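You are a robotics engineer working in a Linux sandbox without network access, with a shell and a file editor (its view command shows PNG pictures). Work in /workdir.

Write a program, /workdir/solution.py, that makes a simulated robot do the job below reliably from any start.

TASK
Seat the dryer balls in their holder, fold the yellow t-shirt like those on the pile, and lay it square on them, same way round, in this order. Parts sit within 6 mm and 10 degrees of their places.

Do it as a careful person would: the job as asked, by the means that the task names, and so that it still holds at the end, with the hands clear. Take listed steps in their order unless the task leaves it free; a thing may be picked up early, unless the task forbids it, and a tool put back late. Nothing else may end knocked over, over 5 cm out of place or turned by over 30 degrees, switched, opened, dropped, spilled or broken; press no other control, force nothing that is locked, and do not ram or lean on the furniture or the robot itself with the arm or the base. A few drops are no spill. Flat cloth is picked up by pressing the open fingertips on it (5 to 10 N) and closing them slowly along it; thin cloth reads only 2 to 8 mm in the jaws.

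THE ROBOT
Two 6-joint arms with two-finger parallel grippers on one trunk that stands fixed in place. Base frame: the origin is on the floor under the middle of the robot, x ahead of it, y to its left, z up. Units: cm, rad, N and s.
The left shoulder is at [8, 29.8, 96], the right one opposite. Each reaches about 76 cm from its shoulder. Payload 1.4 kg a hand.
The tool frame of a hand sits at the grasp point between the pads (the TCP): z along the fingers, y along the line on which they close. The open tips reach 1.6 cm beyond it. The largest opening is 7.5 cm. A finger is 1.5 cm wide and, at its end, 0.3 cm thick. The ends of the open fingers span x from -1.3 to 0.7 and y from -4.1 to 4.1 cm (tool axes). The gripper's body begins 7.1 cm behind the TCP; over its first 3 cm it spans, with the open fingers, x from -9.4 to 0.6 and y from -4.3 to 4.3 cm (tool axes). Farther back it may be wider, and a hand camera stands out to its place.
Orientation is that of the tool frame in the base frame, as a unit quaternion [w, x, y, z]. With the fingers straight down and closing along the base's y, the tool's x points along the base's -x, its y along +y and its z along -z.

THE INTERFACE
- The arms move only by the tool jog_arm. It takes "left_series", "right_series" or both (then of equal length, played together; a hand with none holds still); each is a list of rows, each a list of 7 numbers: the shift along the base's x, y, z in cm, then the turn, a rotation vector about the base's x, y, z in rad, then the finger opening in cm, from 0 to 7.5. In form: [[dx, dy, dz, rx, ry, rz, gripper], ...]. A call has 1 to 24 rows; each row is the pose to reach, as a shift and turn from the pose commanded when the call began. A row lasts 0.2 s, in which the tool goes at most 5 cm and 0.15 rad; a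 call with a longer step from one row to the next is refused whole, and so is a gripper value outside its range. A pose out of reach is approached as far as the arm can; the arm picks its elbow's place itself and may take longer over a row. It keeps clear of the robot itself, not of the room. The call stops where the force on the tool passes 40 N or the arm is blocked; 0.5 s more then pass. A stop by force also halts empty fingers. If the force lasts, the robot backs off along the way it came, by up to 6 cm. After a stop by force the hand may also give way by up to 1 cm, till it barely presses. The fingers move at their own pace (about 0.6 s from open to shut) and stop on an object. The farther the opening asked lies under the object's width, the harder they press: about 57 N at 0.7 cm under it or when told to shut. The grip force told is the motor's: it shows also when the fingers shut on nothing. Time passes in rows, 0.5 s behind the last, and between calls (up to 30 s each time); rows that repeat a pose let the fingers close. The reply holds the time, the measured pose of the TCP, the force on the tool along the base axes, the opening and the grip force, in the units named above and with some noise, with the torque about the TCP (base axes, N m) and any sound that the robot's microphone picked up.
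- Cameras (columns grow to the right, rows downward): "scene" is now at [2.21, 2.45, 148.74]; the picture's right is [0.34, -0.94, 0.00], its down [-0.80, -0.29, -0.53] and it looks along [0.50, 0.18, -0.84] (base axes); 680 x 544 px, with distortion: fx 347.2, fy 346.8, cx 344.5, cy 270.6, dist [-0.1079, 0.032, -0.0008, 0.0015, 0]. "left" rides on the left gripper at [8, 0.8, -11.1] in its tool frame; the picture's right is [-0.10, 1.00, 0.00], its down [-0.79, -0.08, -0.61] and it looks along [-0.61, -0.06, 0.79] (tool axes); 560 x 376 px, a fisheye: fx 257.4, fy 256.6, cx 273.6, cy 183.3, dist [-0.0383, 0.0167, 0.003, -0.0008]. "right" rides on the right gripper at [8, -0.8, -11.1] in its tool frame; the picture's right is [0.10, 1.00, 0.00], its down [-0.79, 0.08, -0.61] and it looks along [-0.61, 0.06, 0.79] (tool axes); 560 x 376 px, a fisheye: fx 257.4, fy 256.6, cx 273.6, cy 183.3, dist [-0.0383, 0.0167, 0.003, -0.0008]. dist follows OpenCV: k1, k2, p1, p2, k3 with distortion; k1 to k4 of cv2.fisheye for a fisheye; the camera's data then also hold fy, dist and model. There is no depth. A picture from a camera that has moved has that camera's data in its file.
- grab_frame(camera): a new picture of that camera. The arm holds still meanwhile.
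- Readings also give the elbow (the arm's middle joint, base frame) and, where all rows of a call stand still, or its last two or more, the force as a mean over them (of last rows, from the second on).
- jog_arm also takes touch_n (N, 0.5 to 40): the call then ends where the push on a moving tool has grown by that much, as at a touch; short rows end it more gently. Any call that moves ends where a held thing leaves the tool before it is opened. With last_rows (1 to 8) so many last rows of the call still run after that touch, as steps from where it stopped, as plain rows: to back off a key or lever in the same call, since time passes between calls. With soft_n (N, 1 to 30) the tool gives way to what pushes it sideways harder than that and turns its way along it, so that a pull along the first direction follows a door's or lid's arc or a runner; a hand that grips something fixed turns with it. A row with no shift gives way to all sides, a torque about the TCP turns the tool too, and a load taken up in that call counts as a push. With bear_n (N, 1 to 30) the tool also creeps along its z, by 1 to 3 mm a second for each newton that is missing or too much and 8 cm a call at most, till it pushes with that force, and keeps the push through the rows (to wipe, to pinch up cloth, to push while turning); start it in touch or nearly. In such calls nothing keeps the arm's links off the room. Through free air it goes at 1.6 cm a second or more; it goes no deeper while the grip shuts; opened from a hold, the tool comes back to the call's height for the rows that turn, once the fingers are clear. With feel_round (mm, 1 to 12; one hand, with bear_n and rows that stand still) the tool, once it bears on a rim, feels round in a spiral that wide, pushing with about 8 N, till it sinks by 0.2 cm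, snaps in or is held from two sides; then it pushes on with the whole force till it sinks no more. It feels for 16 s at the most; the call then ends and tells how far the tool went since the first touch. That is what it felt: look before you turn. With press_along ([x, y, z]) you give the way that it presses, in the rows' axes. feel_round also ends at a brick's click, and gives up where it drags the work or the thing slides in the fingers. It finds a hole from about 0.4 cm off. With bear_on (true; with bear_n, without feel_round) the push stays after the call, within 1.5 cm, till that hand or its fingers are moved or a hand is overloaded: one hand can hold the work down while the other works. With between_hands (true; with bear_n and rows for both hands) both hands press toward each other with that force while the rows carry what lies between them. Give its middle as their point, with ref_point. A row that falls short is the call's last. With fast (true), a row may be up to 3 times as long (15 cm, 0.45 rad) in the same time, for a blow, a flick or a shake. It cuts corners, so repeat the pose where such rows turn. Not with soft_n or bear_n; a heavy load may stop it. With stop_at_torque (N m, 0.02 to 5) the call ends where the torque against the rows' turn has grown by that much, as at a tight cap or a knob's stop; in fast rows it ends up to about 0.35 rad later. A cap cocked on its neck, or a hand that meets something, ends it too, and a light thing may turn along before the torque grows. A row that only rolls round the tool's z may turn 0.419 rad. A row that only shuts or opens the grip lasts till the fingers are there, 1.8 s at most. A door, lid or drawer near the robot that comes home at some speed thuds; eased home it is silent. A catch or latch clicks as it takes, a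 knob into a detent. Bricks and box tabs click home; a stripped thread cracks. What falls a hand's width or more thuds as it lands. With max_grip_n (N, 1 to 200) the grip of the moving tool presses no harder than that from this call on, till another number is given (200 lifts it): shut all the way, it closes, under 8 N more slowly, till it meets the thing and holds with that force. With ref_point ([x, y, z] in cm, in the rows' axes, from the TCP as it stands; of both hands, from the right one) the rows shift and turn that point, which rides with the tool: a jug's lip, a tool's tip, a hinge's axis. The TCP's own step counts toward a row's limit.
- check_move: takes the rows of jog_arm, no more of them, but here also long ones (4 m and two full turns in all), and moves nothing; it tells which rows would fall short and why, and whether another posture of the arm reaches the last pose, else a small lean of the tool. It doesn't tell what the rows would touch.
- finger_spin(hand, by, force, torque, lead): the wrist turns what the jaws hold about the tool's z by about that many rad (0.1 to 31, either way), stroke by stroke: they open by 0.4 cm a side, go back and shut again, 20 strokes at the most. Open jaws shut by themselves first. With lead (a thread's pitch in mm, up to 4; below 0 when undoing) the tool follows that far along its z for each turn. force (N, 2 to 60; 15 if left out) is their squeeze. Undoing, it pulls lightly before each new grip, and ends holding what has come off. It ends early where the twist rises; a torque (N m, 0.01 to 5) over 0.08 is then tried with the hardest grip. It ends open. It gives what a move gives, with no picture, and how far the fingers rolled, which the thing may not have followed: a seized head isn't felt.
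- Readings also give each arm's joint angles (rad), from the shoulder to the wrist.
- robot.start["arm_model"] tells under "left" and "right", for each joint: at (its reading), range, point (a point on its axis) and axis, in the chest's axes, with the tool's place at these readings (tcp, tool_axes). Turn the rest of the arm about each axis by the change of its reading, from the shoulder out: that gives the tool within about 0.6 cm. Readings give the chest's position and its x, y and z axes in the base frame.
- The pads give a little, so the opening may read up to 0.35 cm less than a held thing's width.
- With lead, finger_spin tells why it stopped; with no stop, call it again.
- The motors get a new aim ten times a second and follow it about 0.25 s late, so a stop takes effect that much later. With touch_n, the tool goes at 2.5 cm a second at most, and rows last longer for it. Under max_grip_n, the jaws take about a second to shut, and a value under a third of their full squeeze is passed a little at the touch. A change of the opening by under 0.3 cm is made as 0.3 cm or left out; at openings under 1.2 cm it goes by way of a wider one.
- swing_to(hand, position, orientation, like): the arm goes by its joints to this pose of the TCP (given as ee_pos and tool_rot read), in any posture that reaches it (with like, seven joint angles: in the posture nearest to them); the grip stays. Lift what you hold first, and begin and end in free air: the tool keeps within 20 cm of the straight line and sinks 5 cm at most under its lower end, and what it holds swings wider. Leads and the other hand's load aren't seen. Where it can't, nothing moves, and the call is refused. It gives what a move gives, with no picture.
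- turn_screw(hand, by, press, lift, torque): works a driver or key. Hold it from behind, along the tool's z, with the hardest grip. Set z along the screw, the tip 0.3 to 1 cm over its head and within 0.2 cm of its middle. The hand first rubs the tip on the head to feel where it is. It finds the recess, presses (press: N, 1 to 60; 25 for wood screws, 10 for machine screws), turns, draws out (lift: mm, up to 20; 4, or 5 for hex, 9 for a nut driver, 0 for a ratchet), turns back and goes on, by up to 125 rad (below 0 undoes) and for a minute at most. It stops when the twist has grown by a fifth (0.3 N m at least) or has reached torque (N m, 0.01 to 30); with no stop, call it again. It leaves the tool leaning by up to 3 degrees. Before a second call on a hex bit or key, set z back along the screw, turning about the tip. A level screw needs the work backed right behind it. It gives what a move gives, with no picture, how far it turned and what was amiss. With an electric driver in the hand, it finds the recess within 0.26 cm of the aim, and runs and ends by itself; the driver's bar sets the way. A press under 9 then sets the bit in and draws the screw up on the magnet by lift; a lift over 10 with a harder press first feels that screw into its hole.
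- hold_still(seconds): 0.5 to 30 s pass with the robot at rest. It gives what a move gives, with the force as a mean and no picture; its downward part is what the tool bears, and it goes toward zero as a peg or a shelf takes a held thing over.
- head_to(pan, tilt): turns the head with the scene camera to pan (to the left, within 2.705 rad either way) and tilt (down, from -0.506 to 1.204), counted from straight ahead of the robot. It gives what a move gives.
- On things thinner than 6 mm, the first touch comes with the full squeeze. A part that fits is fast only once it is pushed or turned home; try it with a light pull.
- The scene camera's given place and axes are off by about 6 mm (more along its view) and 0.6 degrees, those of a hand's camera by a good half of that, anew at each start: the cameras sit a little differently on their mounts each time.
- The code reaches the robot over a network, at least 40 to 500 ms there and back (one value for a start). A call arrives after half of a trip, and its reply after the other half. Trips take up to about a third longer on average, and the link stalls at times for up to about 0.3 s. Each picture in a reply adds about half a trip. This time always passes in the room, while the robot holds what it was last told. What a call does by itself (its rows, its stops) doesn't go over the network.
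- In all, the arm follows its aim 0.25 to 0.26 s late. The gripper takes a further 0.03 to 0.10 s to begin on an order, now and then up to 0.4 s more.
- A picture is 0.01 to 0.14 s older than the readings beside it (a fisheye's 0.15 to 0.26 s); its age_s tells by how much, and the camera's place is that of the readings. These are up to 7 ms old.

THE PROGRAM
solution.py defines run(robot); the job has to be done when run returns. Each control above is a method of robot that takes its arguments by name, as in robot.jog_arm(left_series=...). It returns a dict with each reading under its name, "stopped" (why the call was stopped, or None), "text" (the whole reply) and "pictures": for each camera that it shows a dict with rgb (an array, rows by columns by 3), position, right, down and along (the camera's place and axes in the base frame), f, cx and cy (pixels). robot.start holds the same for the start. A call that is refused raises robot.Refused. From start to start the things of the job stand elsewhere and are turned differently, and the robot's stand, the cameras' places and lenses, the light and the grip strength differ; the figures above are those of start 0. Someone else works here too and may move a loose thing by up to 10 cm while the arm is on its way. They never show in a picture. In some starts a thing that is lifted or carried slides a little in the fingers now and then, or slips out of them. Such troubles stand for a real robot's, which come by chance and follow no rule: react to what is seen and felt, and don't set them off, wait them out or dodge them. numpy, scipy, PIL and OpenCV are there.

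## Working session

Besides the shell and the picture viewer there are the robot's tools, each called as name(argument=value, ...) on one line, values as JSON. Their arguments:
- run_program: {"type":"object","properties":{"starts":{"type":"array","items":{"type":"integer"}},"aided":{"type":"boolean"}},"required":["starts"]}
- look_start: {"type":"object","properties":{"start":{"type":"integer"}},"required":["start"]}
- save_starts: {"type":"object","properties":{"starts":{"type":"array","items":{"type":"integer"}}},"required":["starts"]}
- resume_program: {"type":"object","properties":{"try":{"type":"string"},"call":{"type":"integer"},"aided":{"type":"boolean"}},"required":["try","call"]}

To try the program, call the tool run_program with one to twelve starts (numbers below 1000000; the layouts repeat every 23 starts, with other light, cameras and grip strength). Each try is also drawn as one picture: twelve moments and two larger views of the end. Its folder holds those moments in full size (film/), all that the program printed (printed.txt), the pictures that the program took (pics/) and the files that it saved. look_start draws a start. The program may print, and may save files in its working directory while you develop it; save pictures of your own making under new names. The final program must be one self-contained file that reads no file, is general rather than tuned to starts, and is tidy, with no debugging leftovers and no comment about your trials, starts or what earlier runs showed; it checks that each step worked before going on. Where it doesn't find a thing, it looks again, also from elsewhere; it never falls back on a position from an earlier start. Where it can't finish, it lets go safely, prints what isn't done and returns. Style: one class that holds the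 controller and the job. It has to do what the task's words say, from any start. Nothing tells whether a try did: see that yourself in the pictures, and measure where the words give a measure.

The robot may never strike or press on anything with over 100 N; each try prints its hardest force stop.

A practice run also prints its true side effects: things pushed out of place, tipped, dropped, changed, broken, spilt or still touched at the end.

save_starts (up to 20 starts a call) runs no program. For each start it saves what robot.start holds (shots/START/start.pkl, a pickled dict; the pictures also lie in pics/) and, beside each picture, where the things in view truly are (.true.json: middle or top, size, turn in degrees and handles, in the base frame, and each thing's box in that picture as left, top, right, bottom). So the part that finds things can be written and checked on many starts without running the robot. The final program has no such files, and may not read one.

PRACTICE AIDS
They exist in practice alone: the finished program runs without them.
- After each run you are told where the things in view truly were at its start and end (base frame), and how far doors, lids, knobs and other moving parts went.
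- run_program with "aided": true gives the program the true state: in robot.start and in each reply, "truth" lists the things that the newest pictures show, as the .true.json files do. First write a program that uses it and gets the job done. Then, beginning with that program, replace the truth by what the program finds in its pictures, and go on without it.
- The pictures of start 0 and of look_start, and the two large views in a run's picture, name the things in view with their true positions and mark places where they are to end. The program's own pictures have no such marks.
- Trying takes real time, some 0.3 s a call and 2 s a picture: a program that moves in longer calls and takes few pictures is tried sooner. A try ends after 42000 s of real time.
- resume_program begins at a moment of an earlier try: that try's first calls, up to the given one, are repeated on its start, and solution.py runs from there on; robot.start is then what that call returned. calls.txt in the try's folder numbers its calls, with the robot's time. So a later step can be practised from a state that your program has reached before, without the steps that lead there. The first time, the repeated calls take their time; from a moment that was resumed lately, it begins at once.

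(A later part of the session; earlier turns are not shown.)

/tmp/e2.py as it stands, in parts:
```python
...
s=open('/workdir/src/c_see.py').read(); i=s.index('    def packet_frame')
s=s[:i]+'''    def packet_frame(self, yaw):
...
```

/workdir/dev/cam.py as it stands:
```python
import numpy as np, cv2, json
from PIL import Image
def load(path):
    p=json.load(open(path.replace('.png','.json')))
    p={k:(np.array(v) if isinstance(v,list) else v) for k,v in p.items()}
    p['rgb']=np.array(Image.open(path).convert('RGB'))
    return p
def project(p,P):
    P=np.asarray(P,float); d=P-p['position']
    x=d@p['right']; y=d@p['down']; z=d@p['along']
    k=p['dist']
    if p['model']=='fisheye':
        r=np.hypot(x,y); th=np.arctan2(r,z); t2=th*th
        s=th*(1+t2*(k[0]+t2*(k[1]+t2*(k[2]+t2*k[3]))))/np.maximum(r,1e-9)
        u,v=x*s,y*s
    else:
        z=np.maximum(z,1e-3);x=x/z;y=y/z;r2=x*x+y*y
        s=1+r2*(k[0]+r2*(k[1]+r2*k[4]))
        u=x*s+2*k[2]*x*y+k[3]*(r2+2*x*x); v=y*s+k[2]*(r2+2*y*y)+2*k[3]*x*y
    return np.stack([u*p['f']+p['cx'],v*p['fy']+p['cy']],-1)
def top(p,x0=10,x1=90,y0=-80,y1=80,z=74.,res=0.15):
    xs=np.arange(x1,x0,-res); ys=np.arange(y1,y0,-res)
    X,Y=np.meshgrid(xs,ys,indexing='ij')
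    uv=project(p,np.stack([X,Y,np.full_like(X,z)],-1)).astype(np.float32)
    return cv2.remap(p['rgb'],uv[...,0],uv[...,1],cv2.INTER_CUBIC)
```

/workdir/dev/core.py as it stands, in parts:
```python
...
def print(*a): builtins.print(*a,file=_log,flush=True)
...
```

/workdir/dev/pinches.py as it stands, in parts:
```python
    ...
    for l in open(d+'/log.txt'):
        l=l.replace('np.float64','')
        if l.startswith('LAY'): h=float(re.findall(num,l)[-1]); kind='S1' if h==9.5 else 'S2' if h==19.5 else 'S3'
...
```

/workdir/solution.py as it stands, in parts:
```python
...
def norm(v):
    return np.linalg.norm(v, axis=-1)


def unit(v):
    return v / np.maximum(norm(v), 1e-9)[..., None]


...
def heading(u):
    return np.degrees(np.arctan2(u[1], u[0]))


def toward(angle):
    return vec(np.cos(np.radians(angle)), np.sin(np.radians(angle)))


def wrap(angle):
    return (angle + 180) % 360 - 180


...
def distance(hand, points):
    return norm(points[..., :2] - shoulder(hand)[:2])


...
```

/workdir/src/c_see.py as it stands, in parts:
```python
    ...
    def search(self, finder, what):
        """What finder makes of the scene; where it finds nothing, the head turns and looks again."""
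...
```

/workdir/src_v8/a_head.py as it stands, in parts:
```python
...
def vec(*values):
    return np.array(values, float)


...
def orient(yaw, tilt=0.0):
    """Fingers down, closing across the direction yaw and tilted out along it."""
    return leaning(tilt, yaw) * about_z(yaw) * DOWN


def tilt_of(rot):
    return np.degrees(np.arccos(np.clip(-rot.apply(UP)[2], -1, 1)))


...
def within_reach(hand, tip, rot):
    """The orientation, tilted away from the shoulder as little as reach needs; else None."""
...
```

View /tmp/a.png

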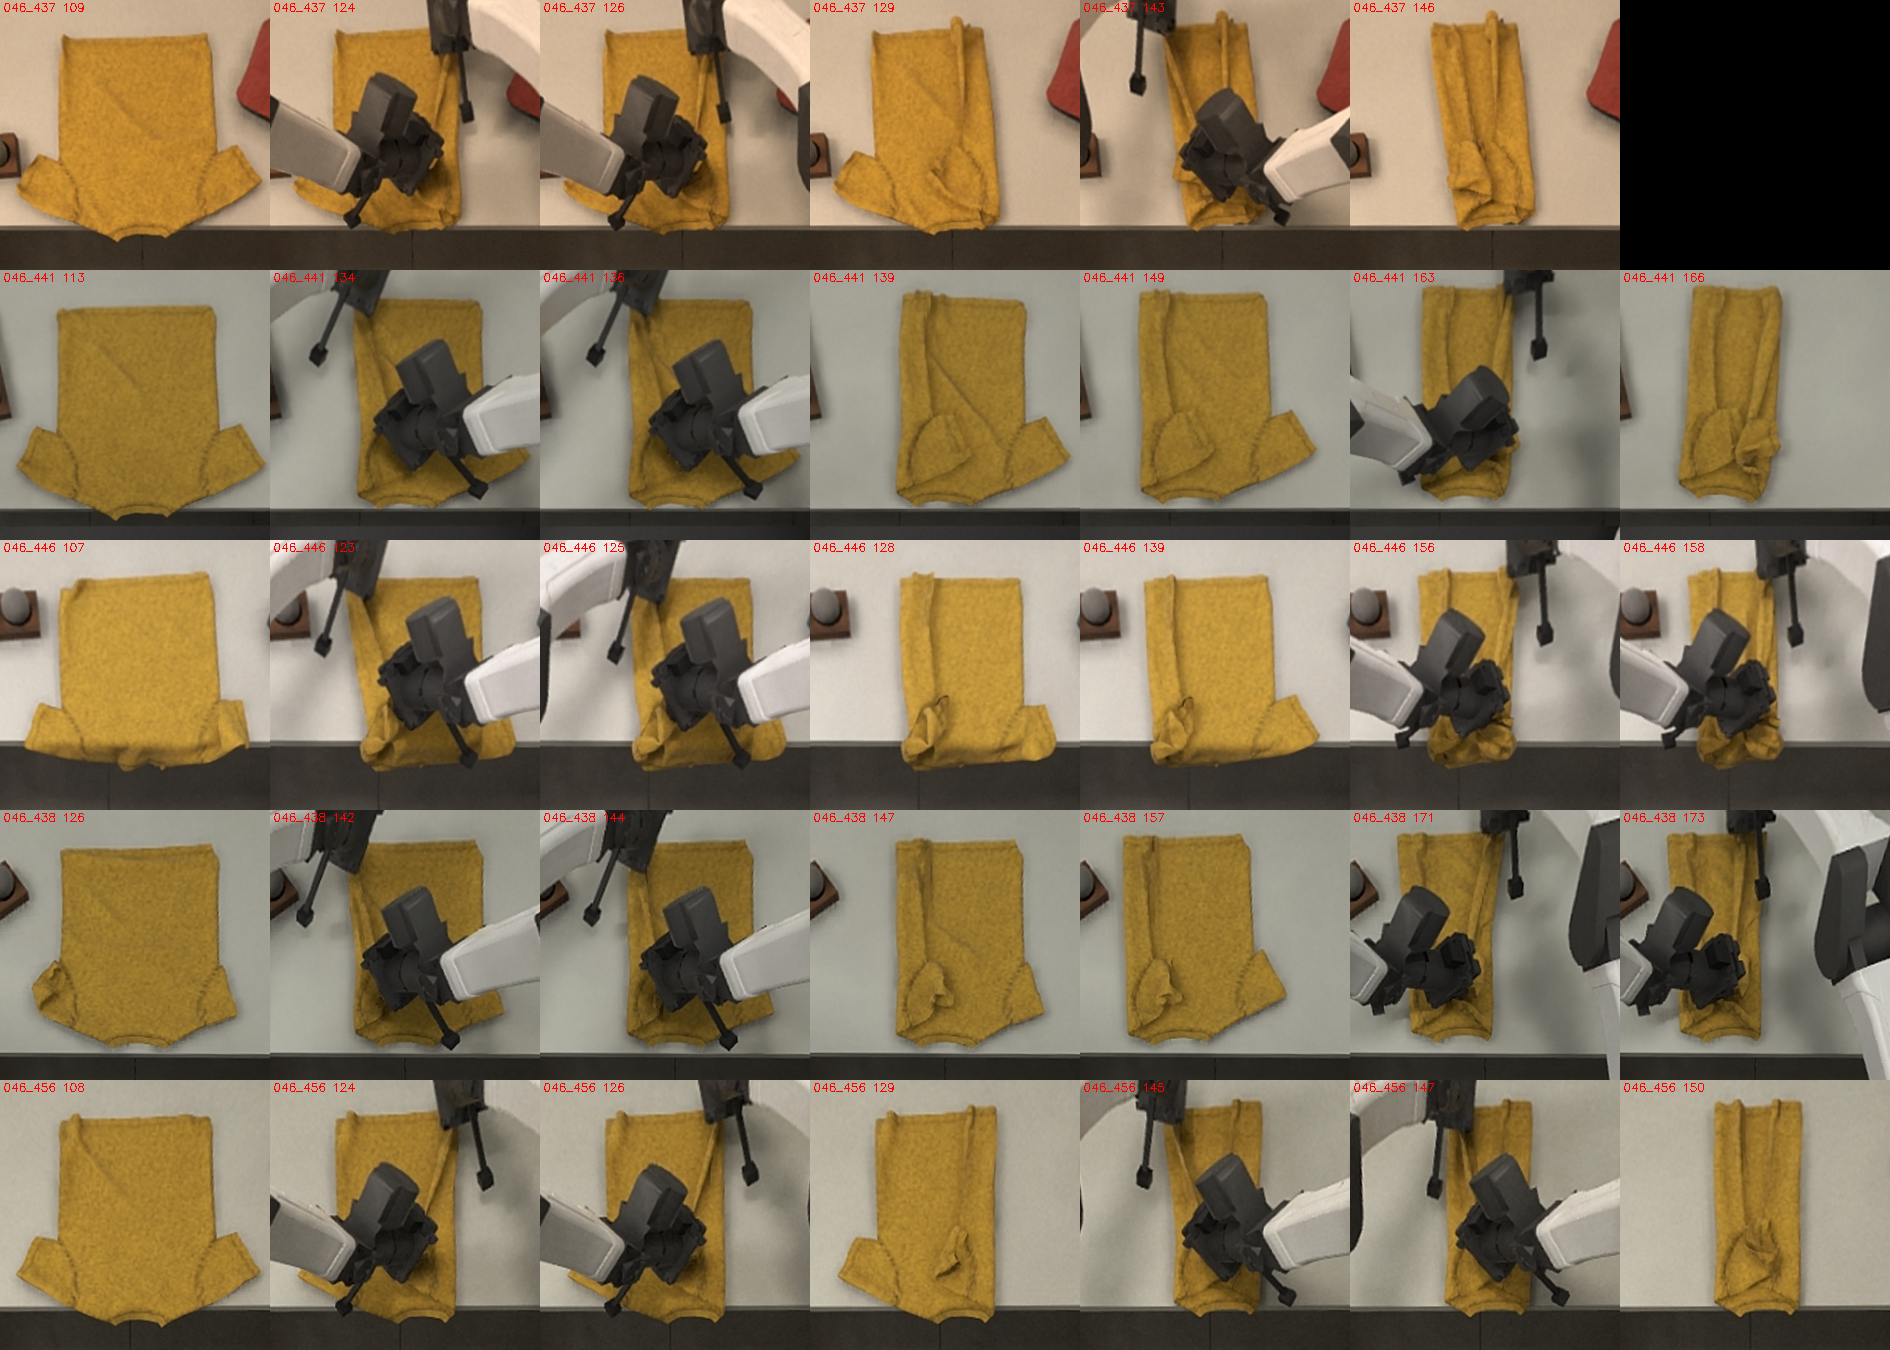

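```bash
cd /workdir; for d in runs/046*; do echo == $(basename $d); grep -E '^LANE|^SLIDE|  body|^SIDE (left right|right left)|^STROKE' $d/log.txt | sed 's/array//g; s/np.float64//g' | tr -s ' ' | sed -E 's/([0-9]\.[0-9]{2})[0-9]+/\1/g' | cut -c1-130 | uniq; done; awk '/DRAG/{f=1} f' runs/046_start439/log.txt | grep -v LOOK | sed 's/array//g; s/np.float64//g' | tr -s ' ' | cut -c1-200; grep STOPPED runs/046*/log.txt | cut -c1-300
```

```text
== 046_start437
LANE 7.0 gap -1.05 hem 65.0 edge 31.0 reach 62.7
 body [66.1 7.3] 183.01 misfit 0.25 38.25
STROKE left extent 17.3 len 13
 body [65.9 7.7] 181.9 misfit 0.25 38.25
SIDE right left 27.0 20.66 1.14 r 55.2
 body [67.4 7.7] 183.6 misfit 0.26 38.25
SIDE left right 29.93 18.18 3.62 r 61.97
== 046_start438
LANE -10.0 gap 0.99 hem 63.0 edge 26.0 reach 62.16
 body [63.9 -9.7] 182.44 misfit 0.34 37.69
STROKE right extent 17.67 len 15
 body [ 64.1 -11.7] 181.2 misfit 0.39 37.12
SIDE left right 28.3 17.49 4.31 r 45.86
 body [ 65.3 -12. ] 179.51 misfit 0.21 38.25
SLIDE {'right': ([ 60.3, -13. ]), 'left': ([37.4, -7.8])} [0. 8.]
 body [66.1 -3.9] 181.59 misfit 0.24 38.25
SIDE right left 29.07 18.5 3.3 r 61.88
== 046_start439
LANE -9.0 gap 1.26 hem 64.0 edge 32.0 reach 62.62
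 body [65.3 -9.1] 177.13 misfit 0.2 38.81
SIDE left right 28.56 20.09 1.71 r 53.0
 body [65.9 -8.9] 177.11 misfit 0.32 37.12
SLIDE {'right': ([60.9, -9.7]), 'left': ([38.1, -3.5])} [0. 3.5]
 body [66.7 -4.8] 177.69 misfit 0.23 38.81
SIDE right left 28.53 19.73 2.07 r 61.95
SLIDE {'left': ([53.4, 0.8]), 'right': ([ 53. , -10.8])} [ 3.8 -0.2]
== 046_start441
LANE -12.0 gap 1.39 hem 58.0 edge 21.6 reach 58.74
 body [ 58.9 -12.3] 181.45 misfit 0.35 38.81
SIDE left right 28.56 20.8 1.0 r 44.67
 body [ 60.8 -13.1] 177.85 misfit 0.26 38.81
SLIDE {'right': ([ 55.8, -14. ]), 'left': ([33. , -8.1])} [0. 5.5]
 body [61.3 -7.9] 180.25 misfit 0.26 38.25
SIDE right left 29.18 18.15 3.65 r 62.01
== 046_start442
LANE -2.0 gap 4.49 hem 65.0 edge 31.6 reach 60.88
 body [66.9 -2.7] 179.86 misfit 0.26 38.81
STROKE left extent 17.79 len 14
 body [66.7 -2.1] 178.76 misfit 0.32 38.81
SIDE left right 28.56 21.9 -0.1 r 60.02
 body [67.4 -1.3] 175.97 misfit 0.24 38.81
SIDE right left 28.62 20.53 1.27 r 58.87
SLIDE {'left': ([55. , 5.3]), 'right': ([54.9, -6.3])} [ 1.7 -0. ]
== 046_start445
LANE -19.0 gap 1.06 hem 60.0 edge 27.2 reach 64.23
 body [ 60.7 -19. ] 179.05 misfit 0.35 38.81
STROKE left extent 18.27 len 12
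 body [ 60.5 -18.8] 177.54 misfit 0.4 38.81
SIDE left right 29.18 19.8 2.0 r 41.51
 body [ 61. -19.2] 174.92 misfit 0.24 38.81
SLIDE {'right': ([ 56. , -19.7]), 'left': ([ 33.5, -12.7])} [0. 9.5]
 body [61.8 -9.4] 177.02 misfit 0.2 37.69
SIDE right left 29.1 18.51 3.29 r 62.02
SLIDE {'left': ([48.8, -1.7]), 'right': ([ 48.2, -13.2])} [ 3.7 -0.2]
== 046_start446
LANE -7.0 gap 0.87 hem 66.0 edge 36.8 reach 63.62
 body [67.2 -6.8] 182.45 misfit 0.27 38.81
SIDE left right 27.05 18.95 2.85 r 52.88
 body [66.9 -7.1] 179.94 misfit 0.19 37.69
SLIDE {'right': ([61.9, -8.1]), 'left': ([38.9, -3.1])} [0. 4.]
 body [67.2 -3.1] 181.1 misfit 0.21 38.25
SIDE right left 28.13 18.58 3.22 r 61.97
SLIDE {'left': ([54.1, 3.1]), 'right': ([54.6, -8.5])} [7.5 0.4]
== 046_start449
LANE -15.0 gap -4.44 hem 61.0 edge 26.6 reach 62.86
 body [ 61.6 -14.8] 181.6 misfit 0.24 38.81
SIDE left right 28.95 17.84 3.96 r 41.51
 body [ 63.3 -14.8] 179.68 misfit 0.28 38.81
SLIDE {'right': ([ 58.3, -15.8]), 'left': ([ 35.3, -10.7])} [0. 8.]
 body [63.7 -6.8] 179.67 misfit 0.23 38.81
SIDE right left 29.41 18.57 3.23 r 61.99
== 046_start452
LANE -2.0 gap 5.06 hem 65.0 edge 31.4 reach 60.88
 body [65.9 -2.5] 179.93 misfit 0.23 38.81
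SIDE left right 27.11 21.05 0.75 r 58.63
 body [67.2 -1.6] 177.55 misfit 0.29 38.81
SIDE right left 28.5 21.21 0.59 r 60.61
SLIDE {'left': ([54.7, 4. ]), 'right': ([55. , -7.6])} [1.5 0. ]
== 046_start453
LANE -1.0 gap 4.81 hem 63.0 edge 27.4 reach 58.66
 body [64.1 -0.6] 182.41 misfit 0.22 38.81
SIDE left right 27.99 21.0 0.8 r 57.21
 body [64.7 -0.2] 180.01 misfit 0.26 38.81
SIDE right left 28.48 20.01 1.79 r 58.58
== 046_start456
LANE 0.0 gap 8.4 hem 66.0 edge 32.2 reach 61.21
 body [67.3 0.1] 180.57 misfit 0.25 38.81
SIDE right left 28.46 20.78 1.02 r 60.75
 body [68.1 -0.9] 182.73 misfit 0.31 38.81
SIDE left right 28.57 20.24 1.56 r 58.02
== 046_start459
LANE -6.0 gap 1.36 hem 66.0 edge 32.0 reach 63.23
 body [66.6 -6.4] 181.45 misfit 0.28 38.81
SIDE left right 27.31 20.72 1.08 r 54.56
 body [68.3 -5.9] 179.01 misfit 0.29 38.81
SLIDE {'right': ([63.3, -6.8]), 'left': ([40.4, -1.4])} [0. 3.5]
 body [68.9 -2. ] 180.37 misfit 0.21 38.81
SIDE right left 28.4 19.23 2.57 r 61.96
DRAG [ 44. -12.2] [ 54.5 -60.1] turn -5.46 lift 14.5
 stance [(-56, 0, 24)] gap 99 cost 0.0
 shift right [-0.4 -1. ] + [ 0.3 -0.1] n 224 cost 0.17
 touch right [ 44.1 -13.2 74.1] target [ 43.6 -13.2 73.5] goal [ 44.1 -13.2] [-2.1, -0.5, 3.8]
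 closed right 360.1 [ 45.5 -12.3 74.1] [-1.9, -1.0, 6.1] 0.7
 drawn True 371.1 [(([ 55.3, -61.3, 80.7]), 0.62, [0.9, 0.5, 0.7])]
 packet [ 65.4 -59.2] -48.9 L 19.19 W 18.22 fill 0.62
WATCH [ 3. -4.1] -41.4 19.19 18.22
 drawn True 374.2 [(([ 56.3, -63.8, 80.2]), 0.62, [2.4, -1.2, -0.1])]
 packet [ 65.4 -59.8] -37.92 L 19.22 W 17.71 fill 0.63
WATCH [ 3.1 -4.8] -30.42 19.22 17.71
 drawn True 377.2 [(([ 58. , -66.3, 80.3]), 0.62, [-2.2, 1.9, 0.5])]
 packet [ 65.5 -61.1] -2.28 L 19.26 W 14.78 fill 0.77
WATCH [ 3.4 -6. ] 5.22 19.26 14.78
 drawn True 380.1 [(([ 58.3, -64.8, 80.5]), 0.62, [4.2, -2.7, -0.8])]
 packet [ 65.4 -61. ] -13.29 L 20.85 W 16.27 fill 0.71
WATCH [ 3.2 -5.9] -5.79 20.85 16.27
PULL left [ 61.2 -54.4] [ 58.1 -48.5]
 stance [(23, 43, 43)] gap 99 cost 39.62
 shift right [-0.2 -1.1] + [0.6 2.9] n 45 cost 0.32
 touch right [ 61.5 -55.7 79.5] target [ 61. -55.5 78.8] goal [ 60.6 -53. ] [0.8, -1.3, 1.0]
 closed right 396.3 [ 60.5 -52.8 77.8] [-1.2, 0.6, 0.1] 0.0
 shift right no edge
 touch right [ 61.2 -55.7 78.7] target [ 61. -55.5 78. ] goal [ 62. -55.9] [-2.3, 0.6, 1.7]
 closed right 405.9 [ 63. -56.7 78.5] [-2.1, 0.1, 4.6] 0.62
 drawn True 408.8 [(([ 58.9, -50.5, 79.7]), 0.62, [1.1, -1.1, -0.2])]
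 packet [ 62.6 -56.7] -20.52 L 20.44 W 16.39 fill 0.82
WATCH [-0.1 -2.1] -13.02 20.44 16.39
PULL left [ 58.2 -48.8] [ 56.9 -48. ]
 stance [(42, 36, 36)] gap 99 cost 16.77
 shift right [-0.2 -1.1] + [0.1 1.3] n 133 cost 0.5
 touch right [ 58.3 -49.9 79.1] target [ 58. -49.9 78.5] goal [ 58.4 -49.5] [-0.8, 0.3, 0.9]
 closed right 424.6 [ 58.8 -49.7 78.7] [1.1, -0.3, 2.2] 0.74
 drawn True 427.4 [(([ 57.5, -48.6, 80.4]), 0.47, [-3.4, 1.0, 0.7])]
 packet [ 61.5 -55.7] -18.01 L 20.53 W 17.91 fill 0.8
WATCH [-1.3 -1.1] -10.51 20.53 17.91
RESULT [-1.3 -1.1] -10.51 20.53 17.91
FAILED the t-shirt does not lie square on the pile
runs/046_start439/log.txt:  STOPPED 326.4 stopped in row 12 (right hand): the force on the tool passed its limit at 40 N (the readings are from after the stop); the commanded pose is now the measured one [] [array([40.2,  3.1, 74.9]), array([32.3, -7. , 73.8])]
runs/046_start445/log.txt:  STOPPED 28.0 stopped in row 6 (left hand): the held thing left the tool; the commanded pose is now the measured one [] [array([54.8,  8.7, 76.5])]
```

View /workdir/runs/046_start439/film.png

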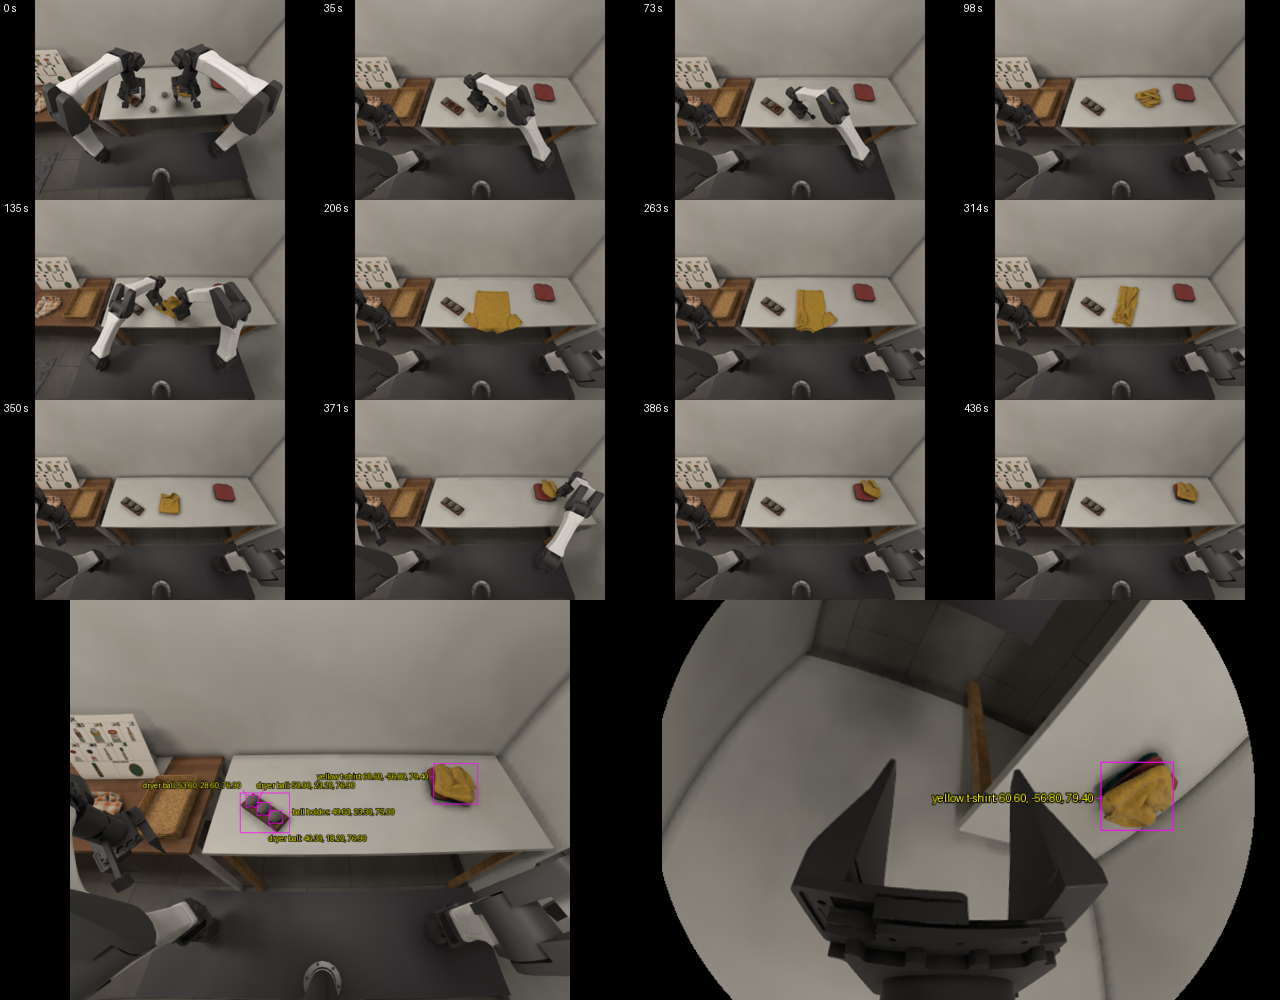

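```bash
cd /workdir; awk '/HALF left/{f=1} /DRAG/{f=0} f' runs/046_start439/log.txt | grep -v LOOK | sed 's/array//g; s/np.float64//g' | tr -s ' ' | cut -c1-200; python3 - <<'E'
import glob,re,numpy as np
rows=[]
for d in sorted(glob.glob('/workdir/runs/04[3-6]*')):
    log=open(d+'/log.txt').read()
    e=float(re.search(r'edge (\S+)',log).group(1))
    for m in re.finditer(r'HALF right.*?(?=  drawn|LOOK)',log,re.S):
        t=m.group(0)
        for h in('left','right'):
            a=re.search(r'touch '+h+r' \[(.*?)\] target \[(.*?)\] goal \[(.*?)\] \[(.*?)\]',t); b=re.search(r'closed '+h+r' \S+ \[(.*?)\] \[(.*?)\] (\S+)',t)
            if a and b:
                f=lambda s:np.array(list(map(float,s.replace(',',' ').split())))
                to,ta,g,F=map(f,a.groups()); c,Fc=f(b.group(1)),f(b.group(2))
                rows.append((d[-12:],h,g[0]-e,to[2],ta[2],c[0]-g[0],c[1]-g[1],c[2],F[2],Fc[2],float(b.group(3))))
for r in rows:
    if abs(r[5])>1.2 or r[10]<0.2 or r[9]>16: print(r[0],r[1],np.round(r[2:],2))
A=np.array([r[2:] for r in rows]); print(len(A),A.mean(0).round(2),A.std(0).round(2))
E
```

```text
HALF left 37.48 pull 11.05 32.68 -6.29
HALF right 37.48 pull 11.05 34.68 5.23
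 stance [(-85, 20, 24), (65, 28, 28)] gap 4.13 cost 52.92
 shift left [-1.1 -0.6] + [ 1.2 -0.4] n 113 cost 0.2
 touch left [38.3 4.2 74.5] target [37.8 4.6 73.6] goal [39.1 3.6] [-0.3, -0.1, 3.4]
 shift right [-0.4 -1. ] + [-0.9 -0.3] n 43 cost 0.31
 touch right [35.5 -6. 74. ] target [34.6 -6.9 72.9] goal [34. -6.5] [-1.8, -2.2, 6.5]
 STOPPED 326.4 stopped in row 12 (right hand): the force on the tool passed its limit at 40 N (the readings are from after the stop); the commanded pose is now the measured one [] [([40.2, 3.1, 74.9])
 closed left 326.4 [40.2 3.1 74.9] [-2.3, 1.3, 0.8] 0.43
 closed right 326.4 [32.3 -7. 73.8] [-0.4, -0.3, 0.5] 0.0
 shift left [-1.1 -0.6] + [ 1.3 -1.1] n 98 cost 0.2
 touch left [37.7 4.5 74.6] target [37.8 4.6 73.7] goal [39.4 2.2] [-1.0, 1.4, 7.0]
 shift right [-0.4 -1. ] + [ 0.4 -1.3] n 105 cost 0.19
 touch right [34.5 -6.8 74. ] target [34.6 -6.9 72.9] goal [35.5 -6.9] [-5.2, -5.2, 15.5]
 closed left 336.1 [40.6 2.6 74.7] [-0.9, 7.7, 12.2] 0.47
 closed right 336.1 [37.2 -6.5 73.8] [-2.1, -3.8, 9.9] 0.47
 drawn True 338.4 [(([30.6, 4.2, 80.9]), 0.47, [1.2, -1.5, 0.0]), (([26.8, -5.7, 81.2]), 0.31, [2.0, 0.8, -0.9])]
 hem -0.4 [-4.4 10.6]
 drawn True 342.0 [(([55.6, -3.1, 77.8]), 0.47, [3.1, -3.7, 0.0]), (([ 55.4, -14.1, 77.2]), 0.31, [-2.3, -0.1, 0.9])]
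 packet [52.6 -6.6] -1.89 L 19.89 W 16.6 fill 0.85
SURVEY 349.6 4501 edge 32.0 holder [49.6 23.3] 53.9 0.51 pile [ 63. -54.7] -7.5 0.92
 packet [52.4 -6.5] -2.04 L 19.85 W 16.55 fill 0.85
 tow bend 2.43 ok False len 72.97 max x 73.61 r 74.05
043_start346 left [ 5.6 74.6 74.   0.7 -0.3 74.6  3.8  5.6  0. ]
043_start347 left [ 3.2  74.7  74.    0.5  -0.2  74.9   1.4   8.    0.19]
043_start348 left [ 3.2 74.9 74.3  0.7 -0.5 75.   7.6  6.5  0. ]
043_start348 right [ 3.3  74.6  74.   -1.3  -0.1  74.4   7.9  12.1   0.41]
043_start351 right [ 3.9  74.9  74.3   1.3   0.2  74.9   4.6   3.2   0.21]
043_start355 left [ 9.7 74.9 74.3 -2.6  0.6 74.5 11.  19.5  0. ]
043_start355 left [11.5 74.9 74.3 -0.3  0.3 74.5  4.7  5.4  0. ]
043_start356 left [13.2  75.   74.3  -1.7   0.6  74.7   4.   16.3   0.22]
043_start356 right [10.7 75.  74.3 -1.7 -0.7 74.6  7.  14.9  0.3]
043_start358 right [ 2.5  74.4  73.5  -1.4   0.1  74.2  16.4  17.2   0.14]
043_start359 left [ 2.  75.  74.3 -0.8  0.2 75.   8.9 15.4  0. ]
043_start359 right [ 3.1 74.7 74.   0.6  0.3 74.6  4.2  3.9  0. ]
043_start359 left [ 4.6 75.  74.  -1.   0.  74.8  8.3  9.8  0. ]
043_start359 right [ 7.6 74.9 74.3 -1.4 -0.1 74.6  6.3 12.4  0. ]
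043_start359 left [ 4.8 75.  74.   0.  -0.5 75.   7.   6.7  0. ]
043_start359 right [ 7.8 74.9 74.3 -1.8 -0.1 74.7  5.9 11.3  0. ]
043_start362 left [ 2.9  75.   74.3  -1.2   0.1  74.9  16.5  18.4   0.73]
043_start363 left [ 2.3  75.1  74.3  -0.6   0.   74.9  11.1  11.5   0.19]
043_start366 right [ 4.6  74.4  73.5  -1.7  -0.2  74.3  12.5  14.    0.23]
044_start370 left [ 7.7 74.6 73.7  0.4  0.4 74.6  7.8 10.   0. ]
044_start370 right [ 6.8 73.9 72.8 -1.6 -0.1 73.9 10.5 14.4  0. ]
044_start370 left [ 5.4 74.7 73.7 -0.2  1.1 74.6  5.9 13.2  0. ]
044_start370 right [ 4.8 73.9 72.8 -2.  -0.9 73.9 12.6 17.3  0. ]
044_start370 left [ 5.9 74.7 73.7  0.1  0.8 74.6  5.2 11.2  0. ]
044_start370 right [ 5.8 73.9 72.8 -1.7 -0.1 73.9  9.4 14.9  0. ]
044_start376 left [ 5.2 74.4 73.6 -0.7  1.  74.4  7.1 12.   0. ]
044_start376 right [ 5.8  74.4  73.7  -1.4  -1.1  74.3  14.1  25.3   0.32]
044_start384 right [ 1.9 75.2 73.7 -0.4 -0.1 75.3 22.1 17.4  0.5]
044_start388 left [11.6  74.3  73.6  -1.3  -0.1  74.1   6.2  11.6   0.23]
044_start395 right [ 3.5  74.7  73.7   0.3  -0.7  74.6  20.6  21.8   0.86]
045_start416 right [ 3.2 74.2 72.9 -2.6 -0.5 73.9  7.8 15.   0. ]
045_start420 left [ 7.9 74.9 74.  -0.9  0.  74.8  6.8 10.9  0. ]
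045_start420 left [ 5.9 74.9 73.9 -0.7 -0.2 74.8  6.6 10.4  0. ]
045_start421 left [11.   74.5  73.7   0.4   1.9  74.4  15.   18.6   0.42]
045_start421 right [11.1  74.5  73.7  -0.2  -1.   74.1   9.   14.7   0.15]
045_start425 left [ 8.7  74.5  73.7   0.3   1.9  74.3  19.8  28.1   0.29]
045_start425 right [ 7.1 74.8 73.7 -0.6 -1.8 74.6 10.2 17.5  0. ]
045_start425 left [ 9.8  74.6  73.7   0.3   1.4  74.4  17.6  25.8   0.27]
045_start425 right [ 8.3 74.7 73.7 -0.5 -1.3 74.6 13.3 17.8  0. ]
045_start427 right [ 7.   74.2  73.6   1.2   0.2  74.2   8.9  12.9   0.41]
045_start431 right [ 5.6  74.8  73.8  -0.8  -1.   74.5   3.8  16.1   0.19]
045_start432 right [ 5.2  75.   73.7  -0.5  -0.1  75.   22.5  22.3   0.22]
046_start439 right [ 2.  74.  72.9 -1.7 -0.5 73.8  6.5  0.5  0. ]
046_start445 right [ 3.6  74.5  73.6  -1.5   0.1  74.2   8.7  13.2   0.42]
046_start446 left [ 5.5  75.   73.6   0.    0.1  75.    5.1   7.5   0.17]
046_start459 right [ 2.4  74.9  73.7   1.2   0.7  75.   12.4   9.    0.42]
108 [ 5.54 74.71 73.73 -0.1   0.   74.62  9.54 10.74  0.35] [2.8  0.34 0.34 0.9  0.66 0.37 4.48 5.03 0.56]
```

```bash
cd /workdir; cat > /tmp/tw.py <<'E'
import numpy as np,glob,re
g={}; exec(open('/workdir/solution.py').read(),g); globals().update(g)
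for d in sorted(glob.glob('/workdir/runs/04[456]*')):
    log=open(d+'/log.txt').read()
    m=re.search(r'packet \[(.*?)\] (\S+).*\n  tow bend (\S+) ok (\S+).*\nDRAG \[(.*?)\] \[(.*?)\] turn (\S+)',log)
    if not m: continue
    f=lambda s:np.array(list(map(float,s.split())))
    o,spot,goal,turn=f(m.group(1)),f(m.group(5)),f(m.group(6)),float(m.group(7))
    first=heading(spot-o); last=first+turn; goal=goal-6.3*toward(last)
    t=np.linspace(0,1,400)[:,None]; begin,end=spot-11*toward(first),goal-11*toward(last); out=[]
    for b in (0.6,0.5,0.4,0.32,0.24,0.17,0.1,0.05):
        bend=b*norm(end-begin)
        tail=((1-t)**3*begin+3*t*(1-t)**2*(begin+0.2*norm(end-begin)*toward(first))+3*t*t*(1-t)*(end-bend*toward(last))+t**3*end)
        p=tail+11*unit(np.gradient(tail,axis=0)); out.append(f"{distance('right',p).max():.0f}/{p[:,0].max():.0f}")
    w=re.search(r'WATCH \[(.*?)\] (\S+)',log)
    print(d[-12:],'L%d'%(int(d[-3:])%23),m.group(4),'last %.0f'%wrap(last),' '.join(out),'|',w and w.groups())
E
python3 /tmp/tw.py
```

```text
044_start373 L5 False last -161 74/80 73/78 71/77 71/76 70/75 70/74 70/74 70/74 | ('2.9 0.7', '-2.29')
044_start376 L8 True last -142 55/59 53/56 53/54 53/52 53/51 53/49 54/48 55/47 | ('0.3 1.7', '6.2')
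044_start377 L9 True last -116 59/64 58/64 57/63 57/62 57/62 57/62 57/62 57/62 | ('-1.4 -1. ', '-12.33')
044_start380 L12 True last -112 45/51 44/50 44/50 43/49 43/49 43/48 43/48 43/48 | ('-1.1 -0.7', '0.43')
044_start383 L15 True last -124 67/72 66/71 66/70 66/69 66/69 66/68 67/68 68/69 | ('1.4 0.2', '0.44')
044_start384 L16 True last -166 62/67 61/65 59/63 58/61 57/60 56/58 56/57 57/57 | ('-1.8  2.2', '1.12')
044_start388 L20 True last -117 51/57 50/55 50/54 50/53 50/52 51/52 52/51 52/51 | ('-0.1  1.8', '4.7')
044_start390 L22 True last -121 54/60 54/59 53/58 54/57 54/56 54/56 55/55 56/55 | ('0.8 1.2', '1.47')
044_start391 L0 True last -154 69/74 68/73 67/72 66/71 65/71 65/70 64/70 65/70 | ('0.7 1.7', '-6.19')
044_start395 L4 True last -105 53/56 53/55 53/55 53/55 54/54 54/54 55/54 56/54 | ('1.  0.4', '-5.07')
045_start416 L2 False last -153 78/81 76/80 75/78 74/76 74/75 74/74 74/74 75/74 | (' 1.2 -1.9', '-8.49')
045_start417 L3 True last -146 63/68 61/66 60/63 59/62 59/60 59/59 59/58 60/58 | ('0.2 0.2', '-2.64')
045_start421 L7 True last -124 52/58 50/56 49/55 49/54 49/53 50/52 50/51 51/50 | (' 0.5 -2.2', '8.31')
045_start424 L10 True last -155 53/57 51/55 50/53 49/52 48/51 48/50 47/49 47/48 | (' 2.9 -1.6', '-13.37')
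045_start425 L11 True last -148 55/61 52/58 52/56 52/54 52/52 52/50 52/49 52/48 | ('1.5 2.1', '-39.55')
045_start427 L13 True last -133 58/63 57/62 56/61 55/60 55/60 55/59 55/59 55/59 | ('-2.7  6.5', '30.47')
045_start428 L14 True last -126 55/60 54/59 52/58 51/57 50/56 50/56 49/55 49/55 | (' 1.8 -1.2', '-0.62')
045_start431 L17 True last -135 52/57 51/55 50/53 50/52 50/50 51/49 52/47 52/46 | (' 1.2 -2.9', '0.97')
045_start432 L18 True last -133 58/64 57/63 55/61 55/61 54/60 54/59 54/59 54/59 | ('1.1 1. ', '-0.84')
045_start435 L21 True last -142 65/71 64/69 62/67 62/66 61/65 61/64 61/63 62/63 | (' 0.6 -0.9', '-4.69')
046_start437 L0 True last -161 68/73 67/72 65/71 64/70 63/69 63/68 62/68 62/68 | ('-0.7  1. ', '-9.56')
046_start438 L1 True last -101 59/53 59/52 59/52 59/52 59/51 59/51 60/51 60/51 | ('1.7 2.5', '3.61')
046_start439 L2 False last -151 76/80 75/78 74/77 73/76 73/74 73/74 73/73 74/74 | (' 3.  -4.1', '-41.4')
046_start441 L4 True last -102 53/54 53/54 53/54 53/53 53/53 54/53 54/53 55/53 | (' 1.5 -2.1', '-3.54')
046_start442 L5 True last -162 74/79 72/78 71/76 70/75 69/74 69/73 69/73 69/73 | (' 0.4 -0.4', '-6.32')
046_start445 L8 True last -141 58/60 57/58 57/56 57/54 58/52 58/51 59/49 60/48 | (' 0.2 -1.2', '-1.39')
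046_start446 L9 True last -113 58/64 58/64 57/63 57/63 57/63 58/62 58/63 59/63 | (' 0.1 -2.1', '-9.34')
046_start449 L12 True last -120 49/55 48/54 47/53 47/53 46/52 46/51 46/51 47/51 | ('-0.2 -1. ', '-1.57')
046_start452 L15 True last -128 68/74 67/72 67/71 67/70 67/70 67/69 68/69 69/69 | (' 3.  -1.5', '-8.92')
046_start453 L16 True last -164 62/67 60/65 59/63 57/61 57/59 56/58 56/57 56/56 | ('0.4 1.5', '-3.39')
046_start456 L19 True last -119 60/66 59/65 58/64 58/64 58/63 58/63 58/63 58/64 | (' 1.4 -0. ', '-0.35')
046_start459 L22 True last -126 57/63 57/62 56/60 56/60 56/59 57/58 57/58 58/58 | (' 1.1 -1.2', '-5.04')
```

```bash
cd /workdir; cat > /tmp/tw2.py <<'E'
exec(open('/tmp/tw.py').read().split('for d in')[0])
for d in ['045_start416','046_start439','044_start373','046_start442','046_start452']:
    log=open('/workdir/runs/'+d+'/log.txt').read()
    m=re.search(r'packet \[(.*?)\] (\S+).*\n  tow bend (\S+) ok (\S+).*\nDRAG \[(.*?)\] \[(.*?)\] turn (\S+)',log)
    f=lambda s:np.array(list(map(float,s.split())))
    o,spot,goal,turn=f(m.group(1)),f(m.group(5)),f(m.group(6)),float(m.group(7))
    first=heading(spot-o); last0=first+turn; goal=goal-6.3*toward(last0); print(d)
    for slack in (0,4,10,16,22,28):
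      last=last0+slack
      t=np.linspace(0,1,400)[:,None]; begin,end=spot-11*toward(first),goal-11*toward(last); out=[]
      for b in (0.4,0.32,0.24,0.17,0.1):
        bend=b*norm(end-begin)
        tail=((1-t)**3*begin+3*t*(1-t)**2*(begin+0.2*norm(end-begin)*toward(first))+3*t*t*(1-t)*(end-bend*toward(last))+t**3*end)
        p=tail+11*unit(np.gradient(tail,axis=0)); out.append(f"{distance('right',p).max():.1f}/{p[:,0].max():.0f}")
      print('  ',slack,' '.join(out))
for r in (60,64,67,69,71,72,73,74):
    print(r,[ (lambda R: None if R is None else round(tilt_of(R)))(within_reach('right',vec(6+r*np.cos(-.3),-30+r*np.sin(-.3),z),orient(-20))) for z in (84,88.5,92)])
E
python3 /tmp/tw2.py; FLOW=1 S=260 C=7 D=40 HELD=1 python3 dev/seq.py 'DRAG' 'RESULT' 046_start439 045_start416 046_start445 2>&1 | tail -3
```

```text
045_start416
   0 75.1/78 74.4/76 74.0/75 74.0/74 74.3/74
   4 74.2/77 73.6/76 73.2/75 73.2/74 73.6/74
   10 72.6/76 72.2/75 72.0/74 72.1/73 72.6/73
   16 71.1/75 70.8/74 70.7/73 70.9/72 71.5/72
   22 69.4/73 69.3/72 69.4/72 69.7/71 70.3/71
   28 67.8/72 67.8/71 68.0/70 68.4/70 69.1/70
046_start439
   0 73.9/77 73.3/76 72.9/74 72.9/74 73.3/73
   4 72.9/76 72.4/75 72.1/74 72.2/73 72.6/73
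   10 71.4/75 71.0/74 70.9/73 71.0/72 71.6/72
   16 69.8/73 69.6/73 69.6/72 69.8/71 70.4/71
   22 68.2/72 68.1/71 68.3/71 68.6/70 69.3/70
   28 66.6/70 66.6/70 66.9/69 67.4/69 68.1/69
044_start373
   0 71.5/77 70.6/76 70.0/75 69.7/74 69.8/74
   4 70.9/76 70.1/75 69.5/74 69.2/74 69.3/74
   10 69.8/75 69.1/75 68.6/74 68.4/73 68.5/73
   16 68.7/74 68.0/74 67.6/73 67.5/73 67.7/73
   22 67.4/73 66.9/73 66.5/72 66.5/72 66.7/72
   28 66.1/72 65.7/71 65.4/71 65.4/71 65.7/71
046_start442
   0 70.7/76 69.7/75 69.0/74 68.6/73 68.6/73
   4 70.0/75 69.1/74 68.4/73 68.1/73 68.1/72
   10 69.0/75 68.1/73 67.5/73 67.2/72 67.3/72
   16 67.8/74 67.1/73 66.5/72 66.3/71 66.4/71
   22 66.6/72 65.9/72 65.4/71 65.3/70 65.5/70
   28 65.2/71 64.6/70 64.3/70 64.2/69 64.5/69
046_start452
   0 67.0/71 66.9/70 67.0/70 67.4/69 68.0/69
   4 65.9/70 65.9/69 66.1/69 66.5/68 67.2/68
   10 64.2/68 64.4/68 64.8/67 65.3/67 66.0/67
   16 62.6/67 63.0/66 63.5/66 64.0/66 64.8/66
   22 61.2/65 61.7/65 62.2/65 62.9/65 63.7/65
   28 60.2/63 60.6/63 61.2/63 61.8/63 62.6/63
60 [33, 36, 39]
64 [42, 45, 48]
67 [51, 51, 54]
69 [54, 57, 60]
71 [60, 63, 66]
72 [66, 66, 69]
73 [69, 69, 72]
74 [72, 72, 75]
```

View /tmp/a.png

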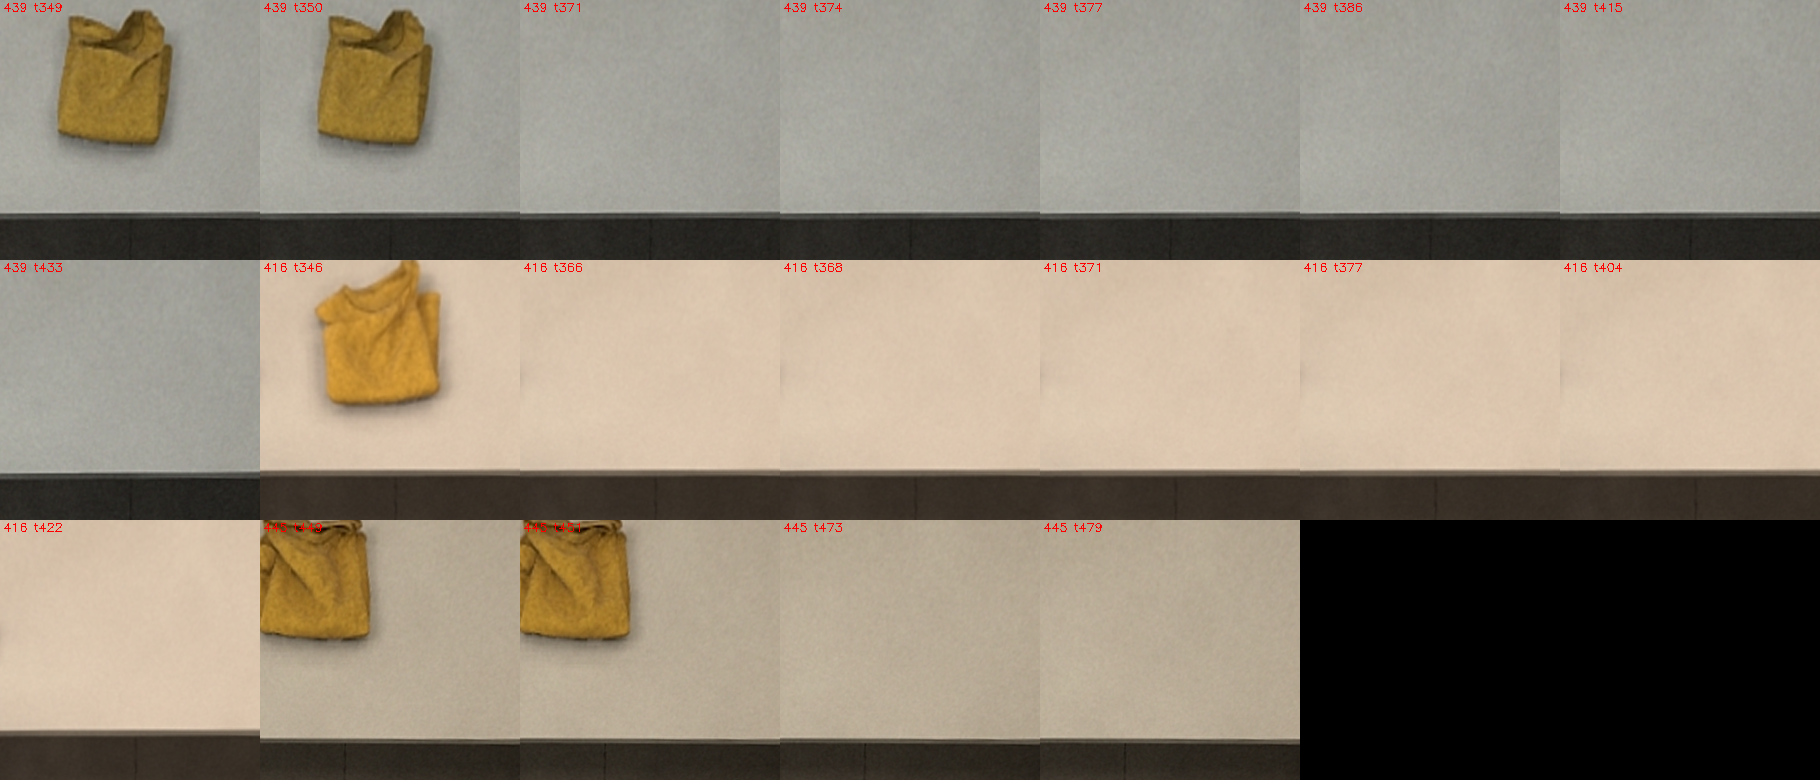

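```bash
cd /workdir; cat dev/ends.py | head -20; S=300 C=6 D=40 P='[-6,-5,-4,-3,-2,-1]' Z=79.5 python3 dev/ends.py 046_start439 045_start416 046_start452 046_start442
```

```text
"""ends.py run... : scene pictures near the pile, turned into its frame. P=python list slice of the pictures after DRAG"""
import sys,glob,os,re
sys.path.insert(0,'/workdir/dev')
from cam import *
S=int(os.environ.get('S',300)); D=float(os.environ.get('D',34)); cols=int(os.environ.get('C',6)); ims=[]; Z=float(os.environ.get('Z',79))
for d in [d for r in sys.argv[1:] for d in sorted(glob.glob(f'/workdir/runs/{r}*'))]:
    log=open(d+'/log.txt').read()
    if 'RESULT' not in log: continue
    m=re.findall(r'pile \[\s*(\S+)\s+(\S+)\s*\] (\S+)',log)[-1]; x,y,yaw=map(float,m)
    T=[float(t) for t in re.findall(r'LOOK (\S+)',log.split('DRAG')[-1])]
    ts=[float(l.split()[1]) for l in open(d+'/calls.txt') if 'grab_frame' in l]
    ps=sorted(p for p in glob.glob(d+'/pics/*.png') if not os.path.basename(p).startswith('000')); ts=ts[len(ts)-len(ps):]
    ts,ps=zip(*[(u,p) for u,p in zip(ts,ps) if 'scene' in p])
    ks=[min(range(len(ts)),key=lambda k:abs(ts[k]-t-0.3)+(9 if ts[k]<t-0.06 else 0)) for t in T]
    ks=[ks[0]-3,ks[0]-2,ks[0]-1]+ks
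    for k in [ks[min(i,len(ks)-1)] for i in eval(os.environ.get('P','[-1]'))]:
        R=int(S*1.5); im=top(load(ps[k]),x0=x-D*.75,x1=x+D*.75,y0=y-D*.75,y1=y+D*.75,res=D/S,z=Z)[:R,:R].copy()
        M=cv2.getRotationMatrix2D((R/2,R/2),-yaw,1); M[:,2]-=(R-S)/2; im=cv2.warpAffine(im,M,(S,S),flags=cv2.INTER_CUBIC)
        im=np.clip(im*(205/np.percentile(im,90)),0,255).astype(np.uint8)
        for sa in(1,-1):
```

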